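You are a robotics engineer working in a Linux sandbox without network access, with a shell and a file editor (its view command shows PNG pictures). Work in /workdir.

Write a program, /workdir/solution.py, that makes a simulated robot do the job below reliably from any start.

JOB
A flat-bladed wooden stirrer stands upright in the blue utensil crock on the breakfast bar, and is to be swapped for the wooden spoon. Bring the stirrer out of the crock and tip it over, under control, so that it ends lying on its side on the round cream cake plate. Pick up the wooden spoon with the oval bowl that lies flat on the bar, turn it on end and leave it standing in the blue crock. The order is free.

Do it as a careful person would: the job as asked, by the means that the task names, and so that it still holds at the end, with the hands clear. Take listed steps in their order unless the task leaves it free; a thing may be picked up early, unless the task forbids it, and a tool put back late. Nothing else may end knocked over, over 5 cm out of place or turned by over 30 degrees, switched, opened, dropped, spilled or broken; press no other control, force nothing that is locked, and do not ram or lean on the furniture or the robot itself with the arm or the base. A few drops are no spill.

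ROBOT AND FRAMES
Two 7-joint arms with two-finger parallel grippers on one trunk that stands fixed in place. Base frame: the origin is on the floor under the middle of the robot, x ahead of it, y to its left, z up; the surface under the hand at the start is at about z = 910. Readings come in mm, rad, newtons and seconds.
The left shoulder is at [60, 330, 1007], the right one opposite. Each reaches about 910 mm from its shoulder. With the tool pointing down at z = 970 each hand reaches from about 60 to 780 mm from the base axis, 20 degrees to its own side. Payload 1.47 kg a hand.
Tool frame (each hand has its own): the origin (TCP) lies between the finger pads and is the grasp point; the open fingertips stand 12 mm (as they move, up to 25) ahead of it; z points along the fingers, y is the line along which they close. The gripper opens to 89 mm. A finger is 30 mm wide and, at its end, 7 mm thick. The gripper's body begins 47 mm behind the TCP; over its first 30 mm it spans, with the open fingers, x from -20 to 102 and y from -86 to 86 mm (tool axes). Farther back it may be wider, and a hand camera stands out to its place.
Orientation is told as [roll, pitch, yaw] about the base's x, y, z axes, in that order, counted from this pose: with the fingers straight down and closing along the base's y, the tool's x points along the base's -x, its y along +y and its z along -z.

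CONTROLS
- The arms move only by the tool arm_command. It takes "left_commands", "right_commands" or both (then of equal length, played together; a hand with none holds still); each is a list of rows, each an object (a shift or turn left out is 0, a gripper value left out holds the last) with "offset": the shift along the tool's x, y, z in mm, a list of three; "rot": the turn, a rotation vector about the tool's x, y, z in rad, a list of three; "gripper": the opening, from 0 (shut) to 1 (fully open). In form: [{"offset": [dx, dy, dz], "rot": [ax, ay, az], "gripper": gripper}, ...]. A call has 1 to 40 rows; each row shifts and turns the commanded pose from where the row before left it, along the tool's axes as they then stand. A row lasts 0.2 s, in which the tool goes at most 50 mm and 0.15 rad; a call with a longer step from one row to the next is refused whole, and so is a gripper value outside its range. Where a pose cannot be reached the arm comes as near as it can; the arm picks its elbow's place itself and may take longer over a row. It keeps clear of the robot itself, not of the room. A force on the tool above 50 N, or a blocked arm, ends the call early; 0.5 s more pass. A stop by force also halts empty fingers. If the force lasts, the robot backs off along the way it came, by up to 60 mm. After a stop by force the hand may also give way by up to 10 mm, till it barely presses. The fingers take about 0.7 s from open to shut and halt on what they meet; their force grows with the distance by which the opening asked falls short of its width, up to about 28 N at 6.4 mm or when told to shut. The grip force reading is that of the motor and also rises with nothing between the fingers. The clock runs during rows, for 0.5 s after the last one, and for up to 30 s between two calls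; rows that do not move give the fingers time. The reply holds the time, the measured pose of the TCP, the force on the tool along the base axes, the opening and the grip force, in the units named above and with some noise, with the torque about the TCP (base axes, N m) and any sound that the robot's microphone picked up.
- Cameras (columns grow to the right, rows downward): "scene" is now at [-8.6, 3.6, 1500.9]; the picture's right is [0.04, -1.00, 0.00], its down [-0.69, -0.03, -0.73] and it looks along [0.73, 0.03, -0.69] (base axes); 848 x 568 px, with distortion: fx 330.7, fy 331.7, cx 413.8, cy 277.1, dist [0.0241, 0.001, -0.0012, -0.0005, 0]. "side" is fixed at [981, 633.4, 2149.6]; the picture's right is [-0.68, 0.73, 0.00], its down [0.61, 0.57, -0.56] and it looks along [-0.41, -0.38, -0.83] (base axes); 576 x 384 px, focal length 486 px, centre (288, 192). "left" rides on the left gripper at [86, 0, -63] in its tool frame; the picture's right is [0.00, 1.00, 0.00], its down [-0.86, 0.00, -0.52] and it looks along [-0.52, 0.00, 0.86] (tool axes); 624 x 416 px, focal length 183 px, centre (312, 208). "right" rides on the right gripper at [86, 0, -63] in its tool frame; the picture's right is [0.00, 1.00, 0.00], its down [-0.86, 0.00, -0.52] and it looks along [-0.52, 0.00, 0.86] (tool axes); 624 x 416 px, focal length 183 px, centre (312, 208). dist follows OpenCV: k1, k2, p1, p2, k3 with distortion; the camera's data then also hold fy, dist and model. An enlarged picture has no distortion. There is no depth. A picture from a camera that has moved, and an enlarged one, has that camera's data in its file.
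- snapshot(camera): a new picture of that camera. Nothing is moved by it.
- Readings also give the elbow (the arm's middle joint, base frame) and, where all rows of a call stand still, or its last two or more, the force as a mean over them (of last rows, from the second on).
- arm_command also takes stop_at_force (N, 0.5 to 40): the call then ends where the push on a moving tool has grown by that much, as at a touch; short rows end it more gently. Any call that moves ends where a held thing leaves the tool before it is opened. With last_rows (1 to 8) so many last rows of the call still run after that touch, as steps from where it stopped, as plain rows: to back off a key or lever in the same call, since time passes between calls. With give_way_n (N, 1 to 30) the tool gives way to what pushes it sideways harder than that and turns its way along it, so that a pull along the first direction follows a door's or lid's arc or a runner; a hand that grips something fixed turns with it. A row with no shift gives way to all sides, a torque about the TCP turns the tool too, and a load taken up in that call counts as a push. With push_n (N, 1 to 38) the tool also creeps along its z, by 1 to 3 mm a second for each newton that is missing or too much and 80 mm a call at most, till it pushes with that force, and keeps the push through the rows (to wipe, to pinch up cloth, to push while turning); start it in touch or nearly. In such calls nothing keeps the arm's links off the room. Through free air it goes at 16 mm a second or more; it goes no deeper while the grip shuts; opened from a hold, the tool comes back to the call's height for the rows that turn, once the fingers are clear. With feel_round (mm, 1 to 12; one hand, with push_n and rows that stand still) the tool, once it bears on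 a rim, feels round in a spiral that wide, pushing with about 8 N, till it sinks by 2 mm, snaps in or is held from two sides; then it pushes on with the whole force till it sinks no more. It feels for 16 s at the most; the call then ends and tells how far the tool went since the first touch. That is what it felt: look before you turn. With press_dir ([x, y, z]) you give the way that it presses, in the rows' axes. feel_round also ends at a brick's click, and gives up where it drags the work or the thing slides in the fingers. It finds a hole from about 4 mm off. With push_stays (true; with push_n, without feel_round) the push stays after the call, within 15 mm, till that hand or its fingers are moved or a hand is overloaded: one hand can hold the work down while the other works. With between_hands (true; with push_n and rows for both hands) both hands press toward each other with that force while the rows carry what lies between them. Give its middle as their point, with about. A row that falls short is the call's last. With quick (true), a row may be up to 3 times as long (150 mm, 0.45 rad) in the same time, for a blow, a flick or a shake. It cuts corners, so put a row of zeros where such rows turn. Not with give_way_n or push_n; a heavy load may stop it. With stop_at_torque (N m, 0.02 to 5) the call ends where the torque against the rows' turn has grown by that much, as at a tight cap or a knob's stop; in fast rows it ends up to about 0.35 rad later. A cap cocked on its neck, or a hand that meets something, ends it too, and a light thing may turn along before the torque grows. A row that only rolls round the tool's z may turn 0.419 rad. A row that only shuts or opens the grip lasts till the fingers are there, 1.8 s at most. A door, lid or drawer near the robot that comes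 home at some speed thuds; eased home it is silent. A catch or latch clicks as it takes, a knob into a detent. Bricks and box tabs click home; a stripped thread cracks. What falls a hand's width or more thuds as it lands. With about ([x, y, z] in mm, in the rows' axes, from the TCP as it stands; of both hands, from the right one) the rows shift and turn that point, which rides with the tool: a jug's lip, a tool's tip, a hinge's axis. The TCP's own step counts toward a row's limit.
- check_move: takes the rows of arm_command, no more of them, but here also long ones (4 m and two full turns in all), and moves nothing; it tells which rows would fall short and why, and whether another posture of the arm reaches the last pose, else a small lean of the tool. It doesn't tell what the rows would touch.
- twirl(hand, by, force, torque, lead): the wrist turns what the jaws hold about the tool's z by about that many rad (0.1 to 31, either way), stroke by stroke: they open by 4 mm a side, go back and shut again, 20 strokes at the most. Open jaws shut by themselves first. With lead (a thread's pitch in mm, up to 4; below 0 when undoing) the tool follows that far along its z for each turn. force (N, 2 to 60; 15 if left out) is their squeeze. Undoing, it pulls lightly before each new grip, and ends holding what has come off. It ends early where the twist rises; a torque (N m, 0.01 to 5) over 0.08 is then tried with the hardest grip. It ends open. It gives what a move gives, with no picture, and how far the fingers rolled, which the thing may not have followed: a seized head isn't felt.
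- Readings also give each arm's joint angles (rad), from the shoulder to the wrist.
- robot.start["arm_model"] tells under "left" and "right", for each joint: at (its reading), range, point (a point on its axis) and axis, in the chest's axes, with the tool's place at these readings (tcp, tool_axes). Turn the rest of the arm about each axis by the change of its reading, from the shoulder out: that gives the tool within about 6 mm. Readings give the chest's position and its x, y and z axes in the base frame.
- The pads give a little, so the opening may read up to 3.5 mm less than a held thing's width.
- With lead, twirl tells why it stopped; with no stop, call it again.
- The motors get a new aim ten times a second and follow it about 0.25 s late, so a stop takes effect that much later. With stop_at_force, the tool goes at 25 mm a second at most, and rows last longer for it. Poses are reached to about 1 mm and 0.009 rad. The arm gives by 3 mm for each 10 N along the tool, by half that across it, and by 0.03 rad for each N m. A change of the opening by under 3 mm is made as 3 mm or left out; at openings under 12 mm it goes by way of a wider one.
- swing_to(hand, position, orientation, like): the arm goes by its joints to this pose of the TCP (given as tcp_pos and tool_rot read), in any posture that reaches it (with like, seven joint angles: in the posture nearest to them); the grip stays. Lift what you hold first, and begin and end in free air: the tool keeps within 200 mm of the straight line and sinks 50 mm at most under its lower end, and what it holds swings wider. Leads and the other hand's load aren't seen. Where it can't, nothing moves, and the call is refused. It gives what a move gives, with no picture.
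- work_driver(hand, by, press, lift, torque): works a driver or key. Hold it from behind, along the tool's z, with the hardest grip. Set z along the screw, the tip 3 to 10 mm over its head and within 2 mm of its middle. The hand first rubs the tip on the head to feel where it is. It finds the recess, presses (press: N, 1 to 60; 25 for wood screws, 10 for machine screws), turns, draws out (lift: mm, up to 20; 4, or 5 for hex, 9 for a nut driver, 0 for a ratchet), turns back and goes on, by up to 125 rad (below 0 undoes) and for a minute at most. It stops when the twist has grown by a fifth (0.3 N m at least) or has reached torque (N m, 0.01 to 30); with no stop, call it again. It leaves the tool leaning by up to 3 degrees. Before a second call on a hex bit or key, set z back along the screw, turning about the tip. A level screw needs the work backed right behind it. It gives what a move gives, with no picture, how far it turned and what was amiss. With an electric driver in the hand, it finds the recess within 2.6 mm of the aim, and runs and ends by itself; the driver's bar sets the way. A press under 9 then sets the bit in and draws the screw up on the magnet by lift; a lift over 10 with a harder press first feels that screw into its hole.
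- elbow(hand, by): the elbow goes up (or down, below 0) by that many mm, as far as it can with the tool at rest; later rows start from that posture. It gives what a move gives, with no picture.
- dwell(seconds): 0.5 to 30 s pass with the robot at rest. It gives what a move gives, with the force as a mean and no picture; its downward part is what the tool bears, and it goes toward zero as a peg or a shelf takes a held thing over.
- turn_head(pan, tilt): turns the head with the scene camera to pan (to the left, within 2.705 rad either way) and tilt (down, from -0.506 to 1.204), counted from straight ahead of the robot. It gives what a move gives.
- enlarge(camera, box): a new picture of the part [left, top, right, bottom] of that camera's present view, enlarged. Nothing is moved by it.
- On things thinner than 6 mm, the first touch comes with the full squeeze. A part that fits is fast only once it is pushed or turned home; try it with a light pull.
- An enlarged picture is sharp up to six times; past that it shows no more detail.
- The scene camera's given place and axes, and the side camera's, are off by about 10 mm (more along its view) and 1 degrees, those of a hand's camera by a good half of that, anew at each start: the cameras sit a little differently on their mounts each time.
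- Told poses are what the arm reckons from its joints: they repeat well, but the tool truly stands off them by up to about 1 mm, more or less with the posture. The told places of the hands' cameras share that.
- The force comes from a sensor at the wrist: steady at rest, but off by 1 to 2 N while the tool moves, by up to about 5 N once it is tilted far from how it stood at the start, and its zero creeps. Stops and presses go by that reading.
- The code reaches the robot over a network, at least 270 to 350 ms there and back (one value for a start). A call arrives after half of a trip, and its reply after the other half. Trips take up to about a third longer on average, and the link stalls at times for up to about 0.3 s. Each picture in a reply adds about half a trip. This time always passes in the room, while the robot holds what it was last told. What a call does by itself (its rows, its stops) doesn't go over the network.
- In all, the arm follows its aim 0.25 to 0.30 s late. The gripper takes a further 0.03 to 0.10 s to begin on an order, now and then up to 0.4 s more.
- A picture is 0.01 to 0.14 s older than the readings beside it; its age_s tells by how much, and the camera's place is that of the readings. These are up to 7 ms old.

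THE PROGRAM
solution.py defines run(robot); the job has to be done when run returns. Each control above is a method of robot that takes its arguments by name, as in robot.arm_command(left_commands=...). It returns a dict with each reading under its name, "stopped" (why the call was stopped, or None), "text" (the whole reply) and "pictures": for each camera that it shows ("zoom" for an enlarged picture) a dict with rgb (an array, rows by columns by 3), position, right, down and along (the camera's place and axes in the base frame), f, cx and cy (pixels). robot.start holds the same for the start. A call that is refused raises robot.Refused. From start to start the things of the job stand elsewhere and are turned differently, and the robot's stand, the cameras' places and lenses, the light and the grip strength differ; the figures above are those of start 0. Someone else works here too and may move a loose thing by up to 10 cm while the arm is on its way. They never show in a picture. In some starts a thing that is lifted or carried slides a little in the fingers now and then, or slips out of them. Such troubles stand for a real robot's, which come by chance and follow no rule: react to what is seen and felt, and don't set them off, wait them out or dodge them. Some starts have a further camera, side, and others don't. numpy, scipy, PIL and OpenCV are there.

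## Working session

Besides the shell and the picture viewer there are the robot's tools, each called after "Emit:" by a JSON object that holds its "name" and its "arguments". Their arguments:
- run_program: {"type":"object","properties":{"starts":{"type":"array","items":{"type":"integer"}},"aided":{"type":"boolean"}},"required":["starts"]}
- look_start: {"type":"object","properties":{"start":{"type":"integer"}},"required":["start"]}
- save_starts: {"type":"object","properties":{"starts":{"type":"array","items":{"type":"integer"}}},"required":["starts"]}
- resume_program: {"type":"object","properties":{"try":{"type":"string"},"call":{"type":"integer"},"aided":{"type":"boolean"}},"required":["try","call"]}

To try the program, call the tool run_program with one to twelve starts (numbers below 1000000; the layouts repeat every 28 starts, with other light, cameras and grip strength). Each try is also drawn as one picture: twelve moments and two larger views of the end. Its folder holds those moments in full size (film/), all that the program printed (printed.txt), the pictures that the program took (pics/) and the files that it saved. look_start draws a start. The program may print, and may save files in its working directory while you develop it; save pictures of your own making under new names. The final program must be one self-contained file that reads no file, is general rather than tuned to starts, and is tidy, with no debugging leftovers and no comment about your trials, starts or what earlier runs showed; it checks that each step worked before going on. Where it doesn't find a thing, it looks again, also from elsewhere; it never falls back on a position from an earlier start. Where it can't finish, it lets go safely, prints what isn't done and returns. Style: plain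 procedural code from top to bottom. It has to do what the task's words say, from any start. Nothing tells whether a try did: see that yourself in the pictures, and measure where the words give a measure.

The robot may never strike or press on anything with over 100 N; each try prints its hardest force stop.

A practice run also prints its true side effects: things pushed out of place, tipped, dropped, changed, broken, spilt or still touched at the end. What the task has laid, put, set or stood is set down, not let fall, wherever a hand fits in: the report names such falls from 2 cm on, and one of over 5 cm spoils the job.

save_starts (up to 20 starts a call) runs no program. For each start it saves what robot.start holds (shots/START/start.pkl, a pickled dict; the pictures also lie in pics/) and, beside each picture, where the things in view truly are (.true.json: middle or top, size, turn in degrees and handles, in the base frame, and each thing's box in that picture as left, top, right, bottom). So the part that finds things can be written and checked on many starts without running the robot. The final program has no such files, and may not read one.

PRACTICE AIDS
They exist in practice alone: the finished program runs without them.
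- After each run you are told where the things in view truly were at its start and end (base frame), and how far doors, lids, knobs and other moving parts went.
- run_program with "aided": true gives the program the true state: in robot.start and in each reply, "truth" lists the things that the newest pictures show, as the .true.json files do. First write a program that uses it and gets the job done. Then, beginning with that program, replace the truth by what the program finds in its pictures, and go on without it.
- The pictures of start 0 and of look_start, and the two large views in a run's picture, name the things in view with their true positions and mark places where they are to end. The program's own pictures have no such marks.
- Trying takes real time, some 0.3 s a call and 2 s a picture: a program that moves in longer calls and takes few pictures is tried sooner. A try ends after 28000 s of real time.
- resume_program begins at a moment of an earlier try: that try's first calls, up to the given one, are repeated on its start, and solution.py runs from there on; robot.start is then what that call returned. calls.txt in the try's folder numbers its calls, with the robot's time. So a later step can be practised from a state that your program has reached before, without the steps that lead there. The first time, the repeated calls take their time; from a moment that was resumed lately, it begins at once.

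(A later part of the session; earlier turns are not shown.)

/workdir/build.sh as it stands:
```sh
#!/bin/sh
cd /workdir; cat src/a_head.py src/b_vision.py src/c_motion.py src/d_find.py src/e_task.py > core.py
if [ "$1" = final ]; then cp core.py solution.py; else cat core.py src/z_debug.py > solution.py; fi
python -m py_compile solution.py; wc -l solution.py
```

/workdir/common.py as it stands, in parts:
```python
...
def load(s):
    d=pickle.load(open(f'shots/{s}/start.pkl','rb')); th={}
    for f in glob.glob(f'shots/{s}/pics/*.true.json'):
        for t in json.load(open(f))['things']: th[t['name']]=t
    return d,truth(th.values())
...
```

```bash
cd /workdir && for s in 2861 2919 2948 3036; do echo "=== $s"; grep -v '^$' runs/029_start$s/printed.txt | grep -v '   fit\|TRUE.*\(cruet\|grinder\|pot\|frother\|pourer\|plate\|pod\|dial\)' | grep -B9 -A3 'slipped' | cut -c1-200; done
```

```text
=== 2861
   glide left [456.6 412.  984.3] goal [456.3 411.8 984.3] False [-0.1, 0.3, 0.1] 44.5 t 125.3
   glide left [454.8 411.2 951.7] goal [455.4 410.9 951.8] False [-0.1, -0.1, 0.1] 44.5 t 128.4
   NOTE 73 stopped in row 16 (left hand): the force on the tool changed by as much as was asked; the commanded pose now lies on the row's line, as far along as the tool got []
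   glide left [454.9 410.1 935.8] goal [455.1 410.3 927.8] True [-0.2, 0.1, 0.6] 28.3 t 133.9
   NOTE 75 stopped in row 3 (left hand): the force on the tool changed by as much as was asked; the commanded pose now lies on the row's line, as far along as the tool got []
   glide left [455.1 410.  936. ] goal [455.1 410.3 927.8] True [-0.1, 0.0, 0.4] 16.0 t 136.6
   gripped [192.72  -0.15  14.57  -0.6    3.38]
      TRUE 78 wooden spoon [474.0, 449.0, 918.0] -118.0 13 [905.0, 931.0]
   NOTE 78 stopped in row 6 (left hand): the held thing left the tool; the commanded pose is now the measured one []
Setback: the spoon slipped out of the left hand
   glide left [ 455.   412.4 1074.2] goal [ 455.9  412.7 1073.8] False [-0.2, -0.1, 0.0] 40.0 t 143.9
>> look_round (0,) {} 143.9
   route 2 0.0
--
   glide left [453.9 410.5 984.5] goal [454.4 409.8 984.9] False [-0.3, 0.0, 0.2] 44.5 t 170.1
   glide left [453.5 408.  952. ] goal [453.5 408.8 951.6] False [-0.2, 0.1, 0.2] 44.5 t 173.3
   NOTE 99 stopped in row 17 (left hand): the force on the tool changed by as much as was asked; the commanded pose now lies on the row's line, as far along as the tool got []
   glide left [453.2 408.1 935.6] goal [453.2 408.3 927.6] True [-0.2, 0.2, 0.3] 28.3 t 178.9
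   NOTE 101 stopped in row 3 (left hand): the force on the tool changed by as much as was asked; the commanded pose now lies on the row's line, as far along as the tool got []
   glide left [453.2 408.  935.9] goal [453.2 408.3 927.6] True [-0.5, -0.1, 0.6] 16.0 t 181.7
   gripped [192.73  -0.62  14.43  -0.49  -3.85]
      TRUE 104 wooden spoon [471.0, 445.0, 918.0] -118.0 1 [910.0, 926.0]
   NOTE 104 stopped in row 6 (left hand): the held thing left the tool; the commanded pose is now the measured one []
Setback: the spoon slipped out of the left hand
   glide left [ 454.4  410.  1074. ] goal [ 454.1  410.5 1073.9] False [0.0, 0.0, 0.1] 40.0 t 189.1
>> look_round (0,) {} 189.1
   route 2 0.0
=== 2919
   glide left [592.6 356.1 983.6] goal [591.9 356.4 983.2] False [0.2, 0.3, 0.4] 44.3 t 131.6
   glide left [593.1 355.4 951. ] goal [593.3 355.1 951.2] False [0.1, 0.2, 0.0] 44.3 t 134.7
   NOTE 81 stopped in row 16 (left hand): the force on the tool changed by as much as was asked; the commanded pose now lies on the row's line, as far along as the tool got []
   glide left [593.3 355.2 935.5] goal [593.8 354.5 927.2] True [0.3, 0.3, 0.5] 28.4 t 140.0
   NOTE 83 stopped in row 4 (left hand): the force on the tool changed by as much as was asked; the commanded pose now lies on the row's line, as far along as the tool got []
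   glide left [593.2 355.2 935.7] goal [593.8 354.5 927.2] True [0.2, 0.5, 0.6] 16.5 t 143.4
   gripped [192.14  -0.49  13.7   -0.49   2.04]
      TRUE 86 wooden spoon [573.0, 386.0, 918.0] -52.0 12 [905.0, 930.0]
   NOTE 86 stopped in row 7 (left hand): the held thing left the tool; the commanded pose is now the measured one []
Setback: the spoon slipped out of the left hand
   glide left [ 592.2  356.  1091.2] goal [ 592.2  356.  1091.3] False [0.0, 0.3, 0.0] 40.0 t 151.1
>> look_round (0,) {} 151.1
   route 2 0.0
=== 2948
   gripped [192.01  -0.36  14.11   0.2    5.39]
      TRUE 77 wooden spoon [651.0, 493.0, 993.0] 103.0 1 [985.0, 1002.0]
   glide left [ 640.8  535.5 1010.8] goal [ 641.9  535.2 1011.2] False [-0.1, -0.1, -0.4] 10.8 t 138.1
>> stand_in_crock ('left',) {} 138.1
   route 5 1.9
      TRUE 79 wooden spoon [569.0, 322.0, 1120.0] 34.0 27 [1070.0, 1171.0]
      TRUE 80 wooden spoon [599.0, 189.0, 920.0] 22.0 170 [904.0, 935.0]
   POSTURE 80 [-0.14  0.08  0.04  1.39  1.19  1.91 -0.65] [-0.115, 0.038, -0.01, 1.482, 0.759, 1.606, -0.293]
   NOTE 80 stopped (left hand): the held thing left the tool; the commanded pose is now the measured one ['heard: thud']
Setback: the spoon slipped out of the left hand
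>> look_round (0,) {} 149.4
   route 2 0.0
      TRUE 81 wooden spoon [598.0, 191.0, 915.0] 23.0 172 [903.0, 927.0]
=== 3036
   glide left [606.2 403.9 936.7] goal [605.6 403.7 928.7] True [-0.1, -0.3, 0.6] 16.3 t 134.8
   gripped [192.08  -1.59  14.39  -0.49   5.63]
      TRUE 77 wooden spoon [643.0, 380.0, 993.0] 147.0 1 [985.0, 1002.0]
   glide left [ 605.7  403.7 1012.3] goal [ 605.9  403.5 1012.7] False [0.3, -0.1, -0.5] 10.8 t 139.4
>> stand_in_crock ('left',) {} 139.4
   route 5 1.7
      TRUE 79 wooden spoon [638.0, 312.0, 1111.0] 135.0 57 [991.0, 1231.0]
      TRUE 80 wooden spoon [645.0, 324.0, 929.0] 102.0 148 [897.0, 962.0]
   NOTE 80 stopped (left hand): the held thing left the tool; the commanded pose is now the measured one ['heard: thud']
Setback: the spoon slipped out of the left hand
>> look_round (0,) {} 149.7
   route 3 0.0
      TRUE 81 wooden spoon [652.0, 325.0, 915.0] 101.0 172 [903.0, 927.0]
```

```bash
cd /workdir && grep -l "slipped" runs/*/printed.txt | while read f; do echo $f $(grep -c "stirrer slipped" $f) $(grep -c "spoon slipped" $f); done; ls -d runs/* | wc -l
```

```text
runs/014_start22/printed.txt 0 3
runs/015_start0/printed.txt 0 5
runs/015_start23/printed.txt 0 1
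runs/017_start0/printed.txt 0 4
runs/019_start0/printed.txt 0 2
runs/020_start12957/printed.txt 0 4
runs/029_start2861/printed.txt 0 2
runs/029_start2919/printed.txt 0 1
runs/029_start2948/printed.txt 0 1
runs/029_start3036/printed.txt 0 1
89
```

```bash
cd /workdir && grep -v '^$' runs/029_start6316/printed.txt | grep -v 'TRUE.*\(cruet\|grinder\|pot\|frother\|pourer\|plate\|pod\|dial\)' | sed -n '/>> take_lying/,/>> stand_in/p' | cut -c1-200; grep -h "route" runs/029_*/printed.txt | awk '{print $2}' | sort -n | uniq -c | tr '\n' ' '
```

```text
>> take_lying ('left', 'spoon', array([476.18, 306.18, 916.  , 159.29,   0.  ])) {} 102.5
   route 4 0.0
   travel left 22 price 0.0 [-0.68 -0.43  0.57  2.13  0.23  1.38  2.59] tcp [ 436.  321. 1055.] z [ 0.  0. -1.] 3.0 t 122.1
   fit wood utensil_outline [25] [482.1 303.3 923.9 162.    1.1] 0.72 0.3
   fit wood utensil_outline [25] [482.  303.3 924.  162.1   1.1] 0.72 0.2
      TRUE 74 wooden spoon [531.0, 274.0, 918.0] 162.0 0 [910.0, 926.0]
   glide left [441.7 315.8 983.3] goal [442.3 316.2 983.7] False [-0.4, 0.0, 0.3] 43.9 t 126.8
   fit wood utensil_outline [26] [507.  281.6 930.6 162.1  -0. ] 0.45 0.3
   fit wood utensil_outline [26] [526.7 274.7 923.6 162.2   0.5] 0.74 0.3
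   glide left [ 443.5  315.7 1063.7] goal [ 442.9  315.7 1063.3] False [0.1, 0.0, -0.1] 43.9 t 130.5
   route 2 0.0
   travel left 22 price 0.0 [-1.18 -0.41  1.06  1.92  0.36  1.44  2.62] tcp [ 487.  288. 1063.] z [-0.01  0.   -1.  ] 3.2 t 136.3
   fit wood utensil_outline [27] [527.9 273.4 924.6 162.2   1.6] 0.76 0.2
   fit wood utensil_outline [27] [527.9 273.4 924.5 162.2   1.6] 0.76 0.2
   glide left [488.6 286.2 983.9] goal [488.6 286.  984.8] False [0.1, -0.1, 0.3] 43.9 t 141.3
   fit wood utensil_outline [28] [528.  274.  921.8 162.1   0.5] 0.75 0.2
   fit wood utensil_outline [28] [528.  274.  921.9 162.1   0.5] 0.75 0.2
   glide left [487.8 287.3 951.1] goal [487.3 287.1 951.2] False [-0.1, 0.2, 0.2] 43.9 t 144.3
   NOTE 85 stopped in row 17 (left hand): the force on the tool changed by as much as was asked; the commanded pose now lies on the row's line, as far along as the tool got []
   glide left [487.3 287.6 934.9] goal [487.1 287.2 927.2] True [-0.4, -0.4, 0.7] 28.1 t 149.6
   NOTE 87 stopped in row 3 (left hand): the force on the tool changed by as much as was asked; the commanded pose now lies on the row's line, as far along as the tool got []
   glide left [487.7 287.5 935.2] goal [487.1 287.2 927.2] True [-0.1, 0.1, 0.2] 16.1 t 152.2
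   fit wood utensil_outline [29] [191.5  -0.4  14.    0.6   4.4] 0.76 0.2
   gripped [191.51  -0.41  13.97   0.6    4.42]
      TRUE 90 wooden spoon [530.0, 273.0, 993.0] 162.0 1 [984.0, 1003.0]
   glide left [ 487.3  286.9 1011.4] goal [ 487.2  287.2 1011.2] False [0.0, 0.1, -0.4] 10.9 t 156.6
>> stand_in_crock ('left',) {} 156.6
      3 1      25 2      30 3      13 4      26 5       5 6       2 7       2 8       4 9       1 10 
```

```bash
cd /workdir && cat src/b_vision.py
```

```text
# ---------------------------------------------------------------- seeing

def project(picture, points):
    d = (points - picture['position']) @ np.array([picture['right'], picture['down'], picture['along']]).T
    x, y = d[..., 0] / np.maximum(d[..., 2], 1), d[..., 1] / np.maximum(d[..., 2], 1)
    if 'dist' in picture:
        k1, k2, p1, p2, k3 = picture['dist']
        r = np.minimum(x * x + y * y, 4)
        g = 1 + r * (k1 + r * (k2 + r * k3))
        x, y = x * g + 2 * p1 * x * y + p2 * (r + 2 * x * x), y * g + p1 * (r + 2 * y * y) + 2 * p2 * x * y
    return np.stack([picture['cx'] + picture['f'] * x, picture['cy'] + picture.get('fy', picture['f']) * y], -1)


def sample(field, pixels):
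    """Values of an image at rows of pixel places; nan outside it."""
    return cv2.remap(field, np.clip(pixels, -9, 9999).astype(np.float32), None, cv2.INTER_LINEAR,
                     borderMode=cv2.BORDER_CONSTANT, borderValue=(np.nan,) * 4)


def bar_grey(picture):
    """The colour that the grey bar has in this picture."""
    rgb = picture['rgb'].astype(np.float32)
    x, y = np.meshgrid(np.arange(380, 950, 12), np.arange(-150, 650, 12))
    bar = sample(rgb, project(picture, xyz(x, y, BAR_Z))).reshape(-1, 3)
    bar = bar[np.isfinite(bar[:, 0])]
    bar = (bar if len(bar) > 100 else rgb.reshape(-1, 3)) + 1
    bar = bar[bar.mean(1) >= np.percentile(bar.mean(1), 30)]
    return np.median(bar / bar.mean(1, keepdims=True), 0) * np.median(bar.mean(1))


def add_colours(picture, grey):
    """Add maps of how wooden, blue, cream and dark each pixel is, judged against the grey of the bar."""
    rgb = (picture['rgb'] / grey).astype(np.float32)
    red, green, blue = np.moveaxis(np.log(rgb + 0.2), -1, 0)
    redness, yellowness, warmth = red - green, green - blue, red - blue
    picture['light'] = np.log(rgb.mean(-1) + 0.1)
    picture['wood'] = np.tanh(np.maximum(0, np.minimum(redness, yellowness) - np.maximum(0, yellowness - 0.45)) / 0.2)
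    picture['blue'] = np.clip(-warmth / 0.9, 0, 1)
    picture['cream'] = np.clip(warmth / 0.22, -0.5, 1) * 0.5 + np.clip(picture['light'], -0.5, 0.5)
    picture['dark'] = np.clip(-picture['light'] / 1.6, 0, 1)
    return picture


def contrast(picture, maps, edge, core, reach):
    """How much each edge point stands out, by its colour and, where it has that colour, by any step in brightness.

    Each edge point comes with a core point inside the shape.
    """
    at = project(picture, edge)
    inward = project(picture, core) - at
    share = reach / (norm(inward)[..., None] + 1e-6)
    inside = sample(maps, at + inward * np.minimum(share, 1))
    step = inside - sample(maps, at - inward * share)
    return np.nan_to_num(step[..., 0] + inside[..., 0] * np.minimum(abs(step[..., 1]), 0.35))


def fit(pictures, colour, outline, guesses, blurs=(3.0, 1.5, 0.7), rounds=18):
    """The parameters, within the span of the guesses, whose outline stands out best, and how well it does.

    A wooden thing has to stand out on both flanks, or the bar's edge against the wooden floor would pass for one.
    """
    low, high = guesses.min(0), guesses.max(0)
    shading, evenness = (0.7, 0.3) if colour == 'wood' else (0.0, 0.0)
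    for blur in blurs:
        maps = [cv2.GaussianBlur(np.dstack([p[colour], shading * p['light']]), (0, 0), blur) for p in pictures]

        def score(rows):
            steps = [contrast(p, m, *outline(rows, p['position']), 1 + 1.3 * blur) for p, m in zip(pictures, maps)]
            one, other = np.mean(steps, 0).reshape(len(rows), 2, -1).mean(-1).T
            return (one + other) / 2 - evenness * abs(one - other) - ((rows < low) | (rows > high)).any(1)

        guesses, quality = evolve(score, guesses, rounds)
        best = guesses[0]
        guesses = np.r_[guesses, scatter(best, (high - low) / 60, 60)]
    return best, quality


def finger_outline(errors, eye):
    """Edges of the open fingers in the tool frame, as they look from a camera that is off by these errors."""
    edge = np.r_[np.linspace([-14, 45.3, -22], [-14, 45.3, 9], 8), np.linspace([-11, 45.3, 11.5], [11, 45.3, 11.5], 8),
                 np.linspace([15.5, 47, 11], [15.5, 51, 11], 4), np.linspace([15.5, 52, 9], [15.5, 53, -20], 10)]
    inward = np.repeat([[5, 0, 0], [0, 0, -5], [0, 0, -5], [0, -5, 0]], [8, 8, 4, 10], 0)
    return [np.r_[p, p * [1, -1, 1]] - errors[:, None] for p in (edge, edge + inward)]


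def crock_outline(places, eye):
    """The border of the crock's blue outer wall."""
    facing = azimuth_of(eye[:2] - places)[:, None]
    flank = np.degrees(np.arccos(np.minimum(59 / norm(eye[:2] - places), 1)))[:, None]
    arc, height = np.linspace(-0.8, 0.8, 9), np.linspace(925, 1055, 8)
    around = np.r_[arc, arc, np.ones(8), -np.ones(8)]
    z = np.r_[np.full(9, 1066), np.full(9, 912), height, height]
    middle = xyz(places[:, :1], places[:, 1:], 0)
    radius = np.interp(z, [912, 1066], [55, 61.5])[:, None]
    edge = middle + radius * heading(facing + flank * around) + z[:, None] * UP
    core = middle + radius * heading(facing + flank * around * (abs(around) < 1))
    return edge, core + np.where(abs(around) < 1, 990, z)[:, None] * UP


def disc_outline(z):
    """Outline of a level disc; rows of x, y and radius."""
    def outline(rows, eye):
        middle = xyz(rows[:, :1], rows[:, 1:2], z)
        return middle + rows[:, 2:, None] * heading(np.arange(0, 360, 7.5)), middle
    return outline


def utensil_outline(kind, place, start=0.0):
    """Outline of a utensil from this distance along its handle on; place turns rows of parameters into its poses."""
    shape = SHAPE[kind]
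    along = np.r_[0, 0.5, np.arange(5, 215, 12), np.arange(217, 294, 5.5), 295.5, 297, 298]
    along = along[along >= start]
    size = xyz(0, np.interp(along, shape[:, 0], shape[:, 1]), np.interp(along, shape[:, 0], shape[:, 2]))
    spine, core = along[:, None] * EX, np.clip(along, 12, 275)[:, None] * EX

    def outline(rows, eye):
        poses = place(rows)
        sight = np.einsum('nji,nj->ni', poses[:, :3, :3], eye - poses[:, :3, 3])
        flank = size * unit(size * np.cross(EX, sight)[:, None])
        return apply(poses, np.concatenate([spine + flank, spine - flank], 1)), apply(poses, np.r_[core, core])
    return outline


def lying_pose(rows):
    """Rows of: x, y and z of the middle, heading, slope."""
    return pose(rows[..., :3], heading(rows[..., 3], rows[..., 4])) @ shift(-LENGTH / 2)


def standing_pose(crock, rows):
    """Rows of: heading and radius of the spot where it passes the rim, the foot's offset that way and across, twist."""
    outward, across = heading(rows[..., 0]), heading(rows[..., 0] + 90)
    foot = xyz(*crock, CROCK_FLOOR) + rows[..., 2:3] * outward + rows[..., 3:4] * across
    rim = xyz(*crock, CROCK_TOP) + rows[..., 1:2] * outward
    return pose(foot, rim - foot, heading(rows[..., 0] + rows[..., 4]))


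def held_pose(rows):
    """Rows of: distance of the grip from the handle's end, y and z there in the tool frame, pitch, roll."""
    return shift(0, rows[..., 1], rows[..., 2]) @ pitch(rows[..., 3]) @ roll(rows[..., 4]) @ shift(-rows[..., 0])
```

```bash
cd /workdir && ./build.sh final && awk 'length > 120' solution.py; grep -n "pickle\|open(\|_LOG" solution.py; python -c "print([20000+29*i for i in range(36)])"; cp solution.py solution_030.py
```

```text
1050 solution.py
[20000, 20029, 20058, 20087, 20116, 20145, 20174, 20203, 20232, 20261, 20290, 20319, 20348, 20377, 20406, 20435, 20464, 20493, 20522, 20551, 20580, 20609, 20638, 20667, 20696, 20725, 20754, 20783, 20812, 20841, 20870, 20899, 20928, 20957, 20986, 21015]
```

Emit:
{"name": "run_program", "arguments": {"starts": [20000,20029,20058,20087,20116,20145,20174,20203,20232,20261,20290,20319]}}

```text
start 20000: the program ran to its end; ended at 246 s after 141 calls; force stops 0; side effects: none; picture: runs/030_start20000/film.png
truly, at the start (base frame, mm): wooden spatula middle [437.0, 3.0, 1068.0], turned -29.0 degrees; cake plate middle [465.0, -345.0, 919.0], turned 180.0 degrees; wooden spoon middle [653.0, 493.0, 918.0], turned 103.0 degrees; utensil crock middle [398.0, 31.0, 990.0], turned 105.0 degrees; honey pot middle [647.0, -264.0, 975.0], turned 180.0 degrees; oil cruet middle [716.0, -178.0, 985.0], turned 180.0 degrees; pepper grinder middle [725.0, -241.0, 979.0], turned 180.0 degrees
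truly, at the end (base frame, mm): wooden spatula middle [466.0, -343.0, 933.0], turned 70.0 degrees; cake plate middle [465.0, -345.0, 919.0], turned 180.0 degrees; wooden spoon middle [425.0, 73.0, 1068.0], turned 58.0 degrees; honey pot middle [647.0, -264.0, 975.0], turned 180.0 degrees; utensil crock middle [398.0, 31.0, 990.0], turned 105.0 degrees
truly, parts that move: frother button slides from 0 (shut) to 2 (open) mm: -0 at the start, -0 to -0 on the way, -0 at the end
Setback: the spoon slipped out of the left hand
Done: the stirrer lies on the plate and the spoon stands in the crock.

start 20029: the program ran to its end; ended at 225 s after 133 calls; force stops 0; side effects: none; picture: runs/030_start20029/film.png
truly, at the start (base frame, mm): wooden spatula middle [324.0, -39.0, 1068.0], turned -168.0 degrees; cake plate middle [415.0, -395.0, 919.0], turned 180.0 degrees; wooden spoon middle [474.0, 192.0, 918.0], turned -157.0 degrees; utensil crock middle [372.0, -34.0, 990.0], turned -34.0 degrees; honey pot middle [597.0, -314.0, 975.0], turned 180.0 degrees; oil cruet middle [666.0, -228.0, 985.0], turned 180.0 degrees; pepper grinder middle [675.0, -291.0, 979.0], turned 180.0 degrees
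truly, at the end (base frame, mm): wooden spatula middle [417.0, -392.0, 933.0], turned 70.0 degrees; cake plate middle [415.0, -395.0, 919.0], turned 180.0 degrees; wooden spoon middle [398.0, 7.0, 1069.0], turned 62.0 degrees; honey pot middle [597.0, -314.0, 975.0], turned 180.0 degrees; utensil crock middle [372.0, -34.0, 990.0], turned -34.0 degrees; pepper grinder middle [675.0, -291.0, 979.0], turned 180.0 degrees; oil cruet middle [666.0, -228.0, 985.0], turned 180.0 degrees
truly, parts that move: frother button slides from 0 (shut) to 2 (open) mm: -0 at the start, -0 to -0 on the way, -0 at the end
Setback: the spoon slipped out of the left hand
Done: the stirrer lies on the plate and the spoon stands in the crock.

start 20058: the program ran to its end; ended at 196 s after 114 calls; force stops 0; side effects: none; picture: runs/030_start20058/film.png
truly, at the start (base frame, mm): wooden spatula middle [711.0, 38.0, 1068.0], turned -68.0 degrees; cake plate middle [515.0, -345.0, 919.0], turned 180.0 degrees; wooden spoon middle [557.0, 394.0, 918.0], turned -12.0 degrees; honey pot middle [697.0, -264.0, 975.0], turned 180.0 degrees; utensil crock middle [698.0, 84.0, 990.0], turned 66.0 degrees
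truly, at the end (base frame, mm): wooden spatula middle [517.0, -342.0, 933.0], turned 70.0 degrees; cake plate middle [515.0, -345.0, 919.0], turned 180.0 degrees; wooden spoon middle [691.0, 133.0, 1068.0], turned 96.0 degrees; honey pot middle [697.0, -264.0, 975.0], turned 180.0 degrees
truly, parts that move: frother button slides from 0 (shut) to 2 (open) mm: -0 at the start, -0 to -0 on the way, -0 at the end
Done: the stirrer lies on the plate and the spoon stands in the crock.

start 20087: the program ran to its end; ended at 201 s after 112 calls; force stops 0; side effects: none; picture: runs/030_start20087/film.png
truly, at the start (base frame, mm): wooden spatula middle [436.0, 56.0, 1068.0], turned -158.0 degrees; cake plate middle [489.0, -211.0, 919.0], turned -98.0 degrees; wooden spoon middle [771.0, 390.0, 918.0], turned 124.0 degrees; utensil crock middle [482.0, 69.0, 990.0], turned -24.0 degrees; honey pot middle [697.0, -264.0, 975.0], turned 180.0 degrees
truly, at the end (base frame, mm): wooden spatula middle [489.0, -209.0, 933.0], turned 90.0 degrees; cake plate middle [489.0, -211.0, 919.0], turned -98.0 degrees; wooden spoon middle [444.0, 38.0, 1068.0], turned -143.0 degrees; honey pot middle [697.0, -264.0, 975.0], turned 180.0 degrees; utensil crock middle [482.0, 69.0, 990.0], turned -24.0 degrees
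Done: the stirrer lies on the plate and the spoon stands in the crock.

start 20116: the program ran to its end; ended at 406 s after 213 calls; force stops 0; side effects: none; picture: runs/030_start20116/film.png
truly, at the start (base frame, mm): wooden spatula middle [601.0, 65.0, 1068.0], turned -7.0 degrees; cake plate middle [434.0, -236.0, 919.0], turned -2.0 degrees; wooden spoon middle [643.0, 381.0, 918.0], turned 147.0 degrees; utensil crock middle [554.0, 76.0, 990.0], turned 127.0 degrees; honey pot middle [647.0, -264.0, 975.0], turned 180.0 degrees; oil cruet middle [716.0, -178.0, 985.0], turned 180.0 degrees; pepper grinder middle [725.0, -241.0, 979.0], turned 180.0 degrees
truly, at the end (base frame, mm): wooden spatula middle [436.0, -232.0, 933.0], turned 59.0 degrees; cake plate middle [436.0, -237.0, 919.0], turned -3.0 degrees; wooden spoon middle [508.0, 55.0, 1066.0], turned -157.0 degrees; honey pot middle [647.0, -264.0, 975.0], turned 180.0 degrees
Setback: no clear way was found for the left arm
Setback: no clear way was found for the right arm
Setback: the spoon slipped out of the left hand
Setback: no clear way was found for the right arm
Setback: the spoon slipped out of the left hand
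Setback: no clear way was found for the right arm
Done: the stirrer lies on the plate and the spoon stands in the crock.

start 20145: the program ran to its end; ended at 204 s after 116 calls; force stops 0; side effects: none; picture: runs/030_start20145/film.png
truly, at the start (base frame, mm): wooden spatula middle [367.0, 105.0, 1068.0], turned 140.0 degrees; cake plate middle [438.0, -316.0, 919.0], turned -80.0 degrees; wooden spoon middle [594.0, 463.0, 918.0], turned -49.0 degrees; utensil crock middle [400.0, 71.0, 990.0], turned -86.0 degrees
truly, at the end (base frame, mm): wooden spatula middle [439.0, -317.0, 933.0], turned -89.0 degrees; cake plate middle [438.0, -316.0, 919.0], turned -80.0 degrees; wooden spoon middle [414.0, 118.0, 1064.0], turned 73.0 degrees; honey pot middle [647.0, -263.0, 975.0], turned 180.0 degrees; utensil crock middle [400.0, 71.0, 990.0], turned -86.0 degrees
Done: the stirrer lies on the plate and the spoon stands in the crock.

start 20174: the program ran to its end; ended at 256 s after 149 calls; force stops 0; side effects: none; picture: runs/030_start20174/film.png
truly, at the start (base frame, mm): wooden spatula middle [770.0, 7.0, 1068.0], turned 58.0 degrees; cake plate middle [497.0, -312.0, 919.0], turned 92.0 degrees; wooden spoon middle [518.0, 358.0, 918.0], turned -11.0 degrees
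truly, at the end (base frame, mm): wooden spatula middle [500.0, -313.0, 933.0], turned -60.0 degrees; cake plate middle [497.0, -312.0, 919.0], turned 92.0 degrees; wooden spoon middle [699.0, -3.0, 1068.0], turned 152.0 degrees; honey pot middle [697.0, -264.0, 975.0], turned 180.0 degrees
truly, parts that move: frother button slides from 0 (shut) to 2 (open) mm: -0 at the start, -0 to -0 on the way, -0 at the end
Setback: the spoon slipped out of the left hand
Done: the stirrer lies on the plate and the spoon stands in the crock.

start 20203: the program ran to its end; ended at 195 s after 110 calls; force stops 0; side effects: none; picture: runs/030_start20203/film.png
truly, at the start (base frame, mm): wooden spatula middle [490.0, 135.0, 1068.0], turned 144.0 degrees; cake plate middle [415.0, -345.0, 919.0], turned 180.0 degrees; wooden spoon middle [501.0, 372.0, 918.0], turned -78.0 degrees; utensil crock middle [525.0, 103.0, 990.0], turned -82.0 degrees
truly, at the end (base frame, mm): wooden spatula middle [417.0, -344.0, 933.0], turned 70.0 degrees; cake plate middle [415.0, -345.0, 919.0], turned 180.0 degrees; wooden spoon middle [526.0, 152.0, 1068.0], turned 95.0 degrees; honey pot middle [597.0, -264.0, 975.0], turned 180.0 degrees; pepper grinder middle [675.0, -241.0, 979.0], turned 180.0 degrees; utensil crock middle [525.0, 103.0, 990.0], turned -82.0 degrees; oil cruet middle [666.0, -178.0, 985.0], turned 180.0 degrees; oil pourer middle [723.0, -350.0, 980.0], turned 136.0 degrees
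truly, parts that move: frother button slides from 0 (shut) to 2 (open) mm: -0 at the start, -0 to -0 on the way, -0 at the end
Done: the stirrer lies on the plate and the spoon stands in the crock.

start 20232: the program ran to its end; ended at 202 s after 118 calls; force stops 0; side effects: none; picture: runs/030_start20232/film.png
truly, at the start (base frame, mm): wooden spatula middle [752.0, 128.0, 1068.0], turned -52.0 degrees; cake plate middle [465.0, -345.0, 919.0], turned 180.0 degrees; wooden spoon middle [485.0, 304.0, 918.0], turned 162.0 degrees; pot of utensils top [727.0, 169.0, 920.0], turned 82.0 degrees; honey pot middle [647.0, -264.0, 975.0], turned 180.0 degrees; oil cruet middle [716.0, -178.0, 985.0], turned 180.0 degrees
truly, at the end (base frame, mm): wooden spatula middle [467.0, -343.0, 933.0], turned 70.0 degrees; cake plate middle [465.0, -345.0, 919.0], turned 180.0 degrees; wooden spoon middle [681.0, 186.0, 1064.0], turned 154.0 degrees; pot of utensils top [727.0, 169.0, 920.0], turned 82.0 degrees; honey pot middle [647.0, -264.0, 975.0], turned 180.0 degrees
truly, parts that move: frother button slides from 0 (shut) to 2 (open) mm: -0 at the start, -0 to -0 on the way, -0 at the end
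Done: the stirrer lies on the plate and the spoon stands in the crock.

start 20261: the program ran to its end; ended at 211 s after 123 calls; force stops 0; side effects: none; picture: runs/030_start20261/film.png
truly, at the start (base frame, mm): wooden spatula middle [704.0, -57.0, 1068.0], turned -53.0 degrees; cake plate middle [465.0, -395.0, 919.0], turned 180.0 degrees; wooden spoon middle [716.0, 172.0, 918.0], turned 166.0 degrees; utensil crock middle [679.0, -16.0, 990.0], turned 81.0 degrees; honey pot middle [647.0, -314.0, 975.0], turned 180.0 degrees
truly, at the end (base frame, mm): wooden spatula middle [465.0, -392.0, 933.0], turned 70.0 degrees; cake plate middle [465.0, -395.0, 919.0], turned 180.0 degrees; wooden spoon middle [638.0, 8.0, 1069.0], turned 153.0 degrees; honey pot middle [647.0, -314.0, 975.0], turned 180.0 degrees
truly, parts that move: frother button slides from 0 (shut) to 2 (open) mm: -0 at the start, -0 to -0 on the way, -0 at the end
Done: the stirrer lies on the plate and the spoon stands in the crock.

start 20290: the program ran to its end; ended at 196 s after 109 calls; force stops 0; side effects: none; picture: runs/030_start20290/film.png
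truly, at the start (base frame, mm): wooden spatula middle [507.0, -5.0, 1068.0], turned 65.0 degrees; cake plate middle [415.0, -395.0, 919.0], turned 180.0 degrees; wooden spoon middle [427.0, 287.0, 918.0], turned -158.0 degrees; utensil crock middle [482.0, -46.0, 990.0], turned -161.0 degrees; honey pot middle [597.0, -314.0, 975.0], turned 180.0 degrees; oil cruet middle [666.0, -228.0, 985.0], turned 180.0 degrees; pepper grinder middle [675.0, -291.0, 979.0], turned 180.0 degrees
truly, at the end (base frame, mm): wooden spatula middle [417.0, -392.0, 933.0], turned 69.0 degrees; cake plate middle [415.0, -395.0, 919.0], turned 180.0 degrees; wooden spoon middle [492.0, 2.0, 1068.0], turned 79.0 degrees; honey pot middle [597.0, -314.0, 975.0], turned 180.0 degrees; utensil crock middle [482.0, -46.0, 990.0], turned -161.0 degrees; pepper grinder middle [675.0, -291.0, 979.0], turned 180.0 degrees; oil cruet middle [666.0, -228.0, 985.0], turned 180.0 degrees
truly, parts that move: frother button slides from 0 (shut) to 2 (open) mm: -0 at the start, -0 to -0 on the way, -0 at the end
Done: the stirrer lies on the plate and the spoon stands in the crock.

start 20319: the program ran to its end; ended at 205 s after 114 calls; force stops 0; side effects: none; picture: runs/030_start20319/film.png
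truly, at the start (base frame, mm): wooden spatula middle [616.0, 127.0, 1068.0], turned 175.0 degrees; cake plate middle [386.0, -291.0, 919.0], turned -174.0 degrees; wooden spoon middle [389.0, 141.0, 918.0], turned -17.0 degrees; pot of utensils top [663.0, 118.0, 920.0], turned -51.0 degrees; honey pot middle [597.0, -264.0, 975.0], turned 180.0 degrees; oil cruet middle [666.0, -178.0, 985.0], turned 180.0 degrees; pepper grinder middle [675.0, -241.0, 979.0], turned 180.0 degrees; utensil crock middle [663.0, 118.0, 990.0], turned -51.0 degrees
truly, at the end (base frame, mm): wooden spatula middle [387.0, -288.0, 933.0], turned 50.0 degrees; cake plate middle [385.0, -290.0, 919.0], turned -173.0 degrees; wooden spoon middle [653.0, 166.0, 1069.0], turned 101.0 degrees; pot of utensils top [663.0, 118.0, 920.0], turned -51.0 degrees; honey pot middle [597.0, -264.0, 975.0], turned 180.0 degrees; pepper grinder middle [675.0, -241.0, 979.0], turned 180.0 degrees; oil cruet middle [666.0, -178.0, 985.0], turned 180.0 degrees; oil pourer middle [723.0, -350.0, 980.0], turned 136.0 degrees
Done: the stirrer lies on the plate and the spoon stands in the crock.
```

View /workdir/runs/030_start20116/film.png

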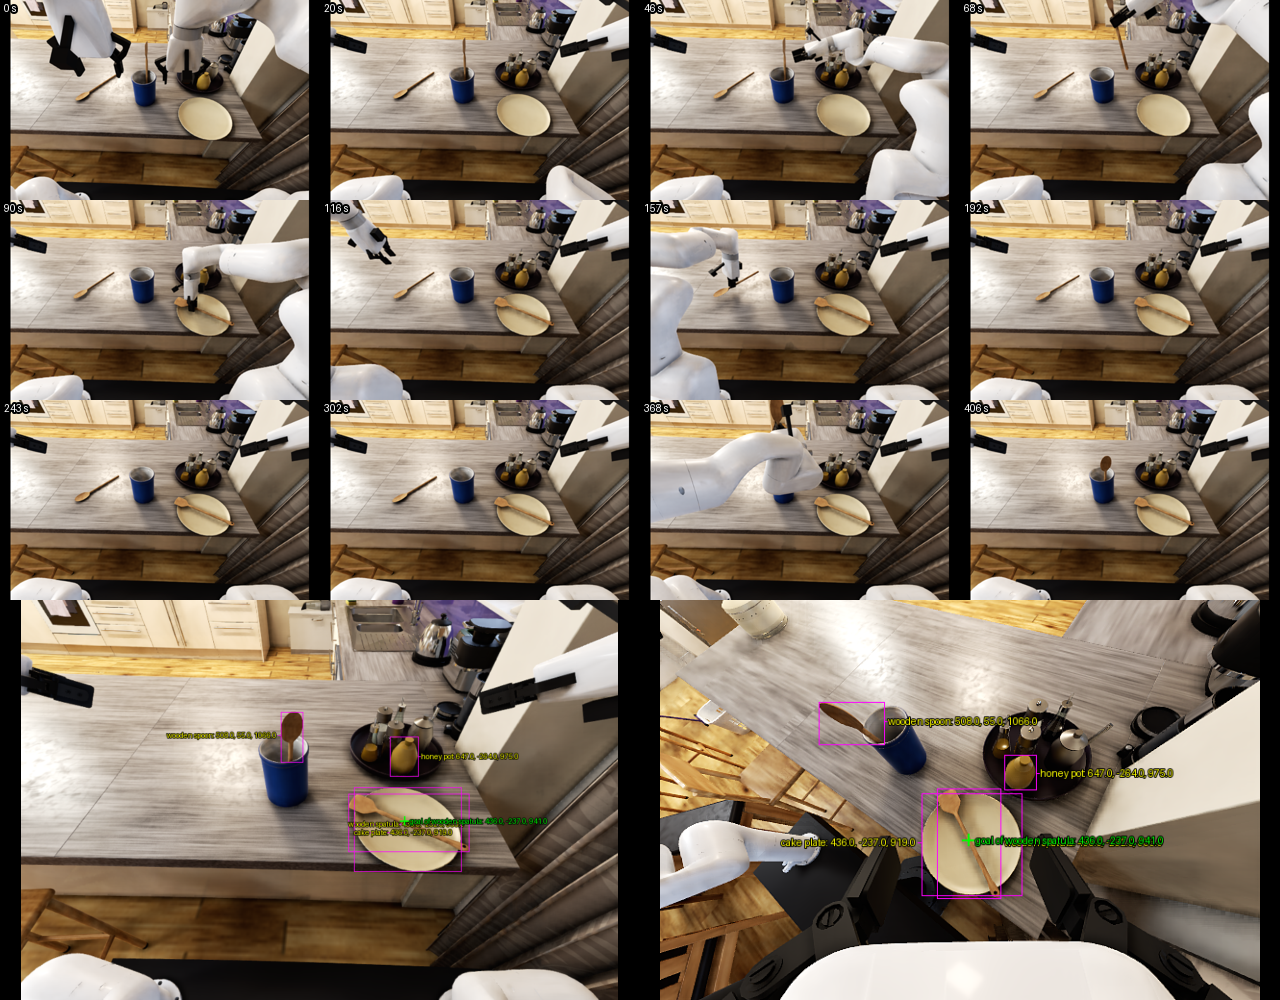

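```bash
cd /workdir; cat runs/030_start20116/printed.txt; cat runs/030_start20116/calls.txt | awk '{printf "%s:%s:%s ", $1,$2,substr($4,1,5)}'
```

```text
Setback: no clear way was found for the left arm
Setback: no clear way was found for the right arm
Setback: the spoon slipped out of the left hand
Setback: no clear way was found for the right arm
Setback: the spoon slipped out of the left hand
Setback: no clear way was found for the right arm
Done: the stirrer lies on the plate and the spoon stands in the crock.
1:1.0:arm_c 2:2.9:arm_c 3:5.8:swing 4:7.5:swing 5:9.0:swing 6:10.3:swing 7:10.6:snaps 8:13.5:swing 9:15.2:swing 10:16.6:swing 11:17.9:swing 12:18.3:snaps 13:20.1:turn_ 14:20.4:snaps 15:21.0:snaps 16:21.5:snaps 17:23.1:enlar 18:24.8:enlar 19:26.8:arm_c 20:32.9:swing 21:35.3:swing 22:36.6:swing 23:38.0:swing 24:38.3:snaps 25:38.9:snaps 26:39.4:snaps 27:46.0:arm_c 28:46.3:snaps 29:46.9:snaps 30:47.4:snaps 31:51.8:arm_c 32:53.3:arm_c 33:54.8:arm_c 34:55.2:snaps 35:60.3:arm_c 36:60.6:snaps 37:68.4:swing 38:70.1:swing 39:72.4:swing 40:72.8:snaps 41:73.5:snaps 42:79.0:arm_c 43:79.3:snaps 44:80.1:snaps 45:82.2:arm_c 46:85.3:arm_c 47:86.6:arm_c 48:87.9:arm_c 49:89.2:arm_c 50:90.5:arm_c 51:93.2:arm_c 52:95.0:swing 53:96.5:swing 54:98.2:swing 55:99.7:arm_c 56:101.0:turn_ 57:101.3:snaps 58:101.9:snaps 59:102.4:snaps 60:103.9:enlar 61:105.0:enlar 62:106.5:enlar 63:108.7:arm_c 64:114.1:swing 65:116.4:swing 66:118.6:swing 67:119.0:snaps 68:123.1:swing 69:123.4:snaps 70:128.0:arm_c 71:128.3:snaps 72:131.7:arm_c 73:133.0:arm_c 74:134.7:arm_c 75:136.0:arm_c 76:137.6:arm_c 77:139.1:arm_c 78:139.4:snaps 79:141.9:arm_c 80:142.3:snaps 81:147.2:snaps 82:152.2:swing 83:152.5:snaps 84:157.2:arm_c 85:157.5:snaps 86:159.8:arm_c 87:162.3:arm_c 88:163.6:arm_c 89:164.9:arm_c 90:166.2:arm_c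 91:167.5:arm_c 92:170.2:arm_c 93:172.6:swing 94:174.9:swing 95:177.2:swing 96:178.9:arm_c 97:180.2:turn_ 98:180.6:snaps 99:181.1:snaps 100:181.7:snaps 101:182.9:enlar 102:184.0:enlar 103:185.5:enlar 104:187.6:arm_c 105:192.0:arm_c 106:197.1:swing 107:199.3:swing 108:201.5:swing 109:201.8:snaps 110:207.0:swing 111:207.3:snaps 112:212.0:arm_c 113:212.3:snaps 114:215.3:arm_c 115:216.8:arm_c 116:221.0:arm_c 117:222.3:arm_c 118:223.9:arm_c 119:225.4:arm_c 120:225.7:snaps 121:228.2:arm_c 122:229.7:arm_c 123:231.4:arm_c 124:233.9:swing 125:236.1:swing 126:238.4:swing 127:239.9:arm_c 128:241.4:arm_c 129:242.7:turn_ 130:243.0:snaps 131:243.6:snaps 132:244.1:snaps 133:245.5:enlar 134:247.2:enlar 135:248.7:enlar 136:250.7:arm_c 137:255.1:arm_c 138:260.5:swing 139:262.8:swing 140:265.0:swing 141:265.4:snaps 142:269.8:arm_c 143:270.1:snaps 144:272.8:arm_c 145:274.1:arm_c 146:278.5:arm_c 147:280.4:arm_c 148:281.8:arm_c 149:283.7:arm_c 150:284.1:snaps 151:287.1:arm_c 152:288.6:arm_c 153:290.2:arm_c 154:292.7:swing 155:294.9:swing 156:297.2:swing 157:298.7:arm_c 158:300.2:arm_c 159:301.5:turn_ 160:301.8:snaps 161:302.4:snaps 162:302.9:snaps 163:304.1:enlar 164:305.8:enlar 165:307.2:enlar 166:309.4:arm_c 167:313.8:arm_c 168:317.9:swing 169:320.2:swing 170:322.4:swing 171:322.8:snaps 172:327.4:swing 173:327.7:snaps 174:332.3:arm_c 175:332.6:snaps 176:335.5:arm_c 177:337.0:arm_c 178:341.5:arm_c 179:342.8:arm_c 180:344.4:arm_c 181:345.9:arm_c 182:346.2:snaps 183:349.1:arm_c 184:349.4:snaps 185:358.0:swing 186:359.4:swing 187:360.9:swing 188:362.2:swing 189:363.5:swing 190:363.9:snaps 191:364.6:snaps 192:366.8:arm_c 193:367.1:snaps 194:367.8:snaps 195:375.7:arm_c 196:379.9:arm_c 197:380.2:snaps 198:381.9:arm_c 199:383.2:arm_c 200:384.4:arm_c 201:385.7:arm_c 202:388.4:arm_c 203:392.2:swing 204:394.4:swing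 205:396.6:swing 206:398.1:arm_c 207:399.6:arm_c 208:401.0:turn_ 209:401.3:snaps 210:401.9:snaps 211:402.4:snaps 212:403.8:enlar 213:405.3:enlar 
```

```bash
cd /workdir && ls runs/030_start20116/pics | grep png | tr '\n' ' '
```

```text
000_left.png 000_right.png 000_scene.png 000_side.png 008_right.png 014_left.png 017_scene.png 018_left.png 019_right.png 020_zoom.png 021_zoom.png 030_right.png 031_scene.png 032_left.png 035_right.png 036_scene.png 037_left.png 042_right.png 045_right.png 050_right.png 051_right.png 055_right.png 056_right.png 072_scene.png 073_left.png 074_right.png 075_zoom.png 076_zoom.png 077_zoom.png 084_left.png 087_left.png 089_left.png 098_left.png 100_left.png 101_left.png 104_left.png 107_left.png 122_scene.png 123_left.png 124_right.png 125_zoom.png 126_zoom.png 127_zoom.png 134_left.png 137_left.png 139_left.png 147_left.png 158_scene.png 159_left.png 160_right.png 161_zoom.png 162_zoom.png 163_zoom.png 170_left.png 172_left.png 180_left.png 191_scene.png 192_left.png 193_right.png 194_zoom.png 195_zoom.png 196_zoom.png 203_left.png 205_left.png 207_left.png 215_left.png 217_left.png 224_left.png 225_scene.png 227_left.png 228_scene.png 231_scene.png 244_scene.png 245_left.png 246_right.png 247_zoom.png 248_zoom.png 
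```

```bash
cd /workdir && python - <<'E'
import cv2, numpy as np
n=['084','087','089','098','100','101','104','107','147']
im=[cv2.putText(cv2.imread(f'runs/030_start20116/pics/{k}_left.png'),k,(10,30),0,1,(0,0,255),2) for k in n]
cv2.imwrite('v/a.png', np.vstack([np.hstack(im[i:i+3]) for i in (0,3,6)]))
import json
for k in n:
    j=json.load(open(f'runs/030_start20116/pics/{k}_left.json')); print(k, j.get('position'), j.get('along'))
E
```

```text
084 [558.5, 470.6, 1117.6] [0.4043, -0.3233, -0.8555]
087 [567.8, 429.4, 1138.4] [0.2778, -0.1981, -0.94]
089 [550.8, 438.2, 1061.1] [0.3196, -0.2071, -0.9246]
098 [561.5, 432.5, 1025.3] [0.1829, -0.1215, -0.9756]
100 [558.7, 434.1, 1084.5] [0.1824, -0.1195, -0.976]
101 [558.7, 434.1, 1084.5] [0.1826, -0.1196, -0.9759]
104 [542.1, 408.9, 1139.0] [0.1986, -0.1136, -0.9735]
107 [543.4, 411.6, 1054.2] [0.1936, -0.1386, -0.9712]
147 [521.7, 431.8, 1001.3] [0.3788, -0.3062, -0.8734]
```

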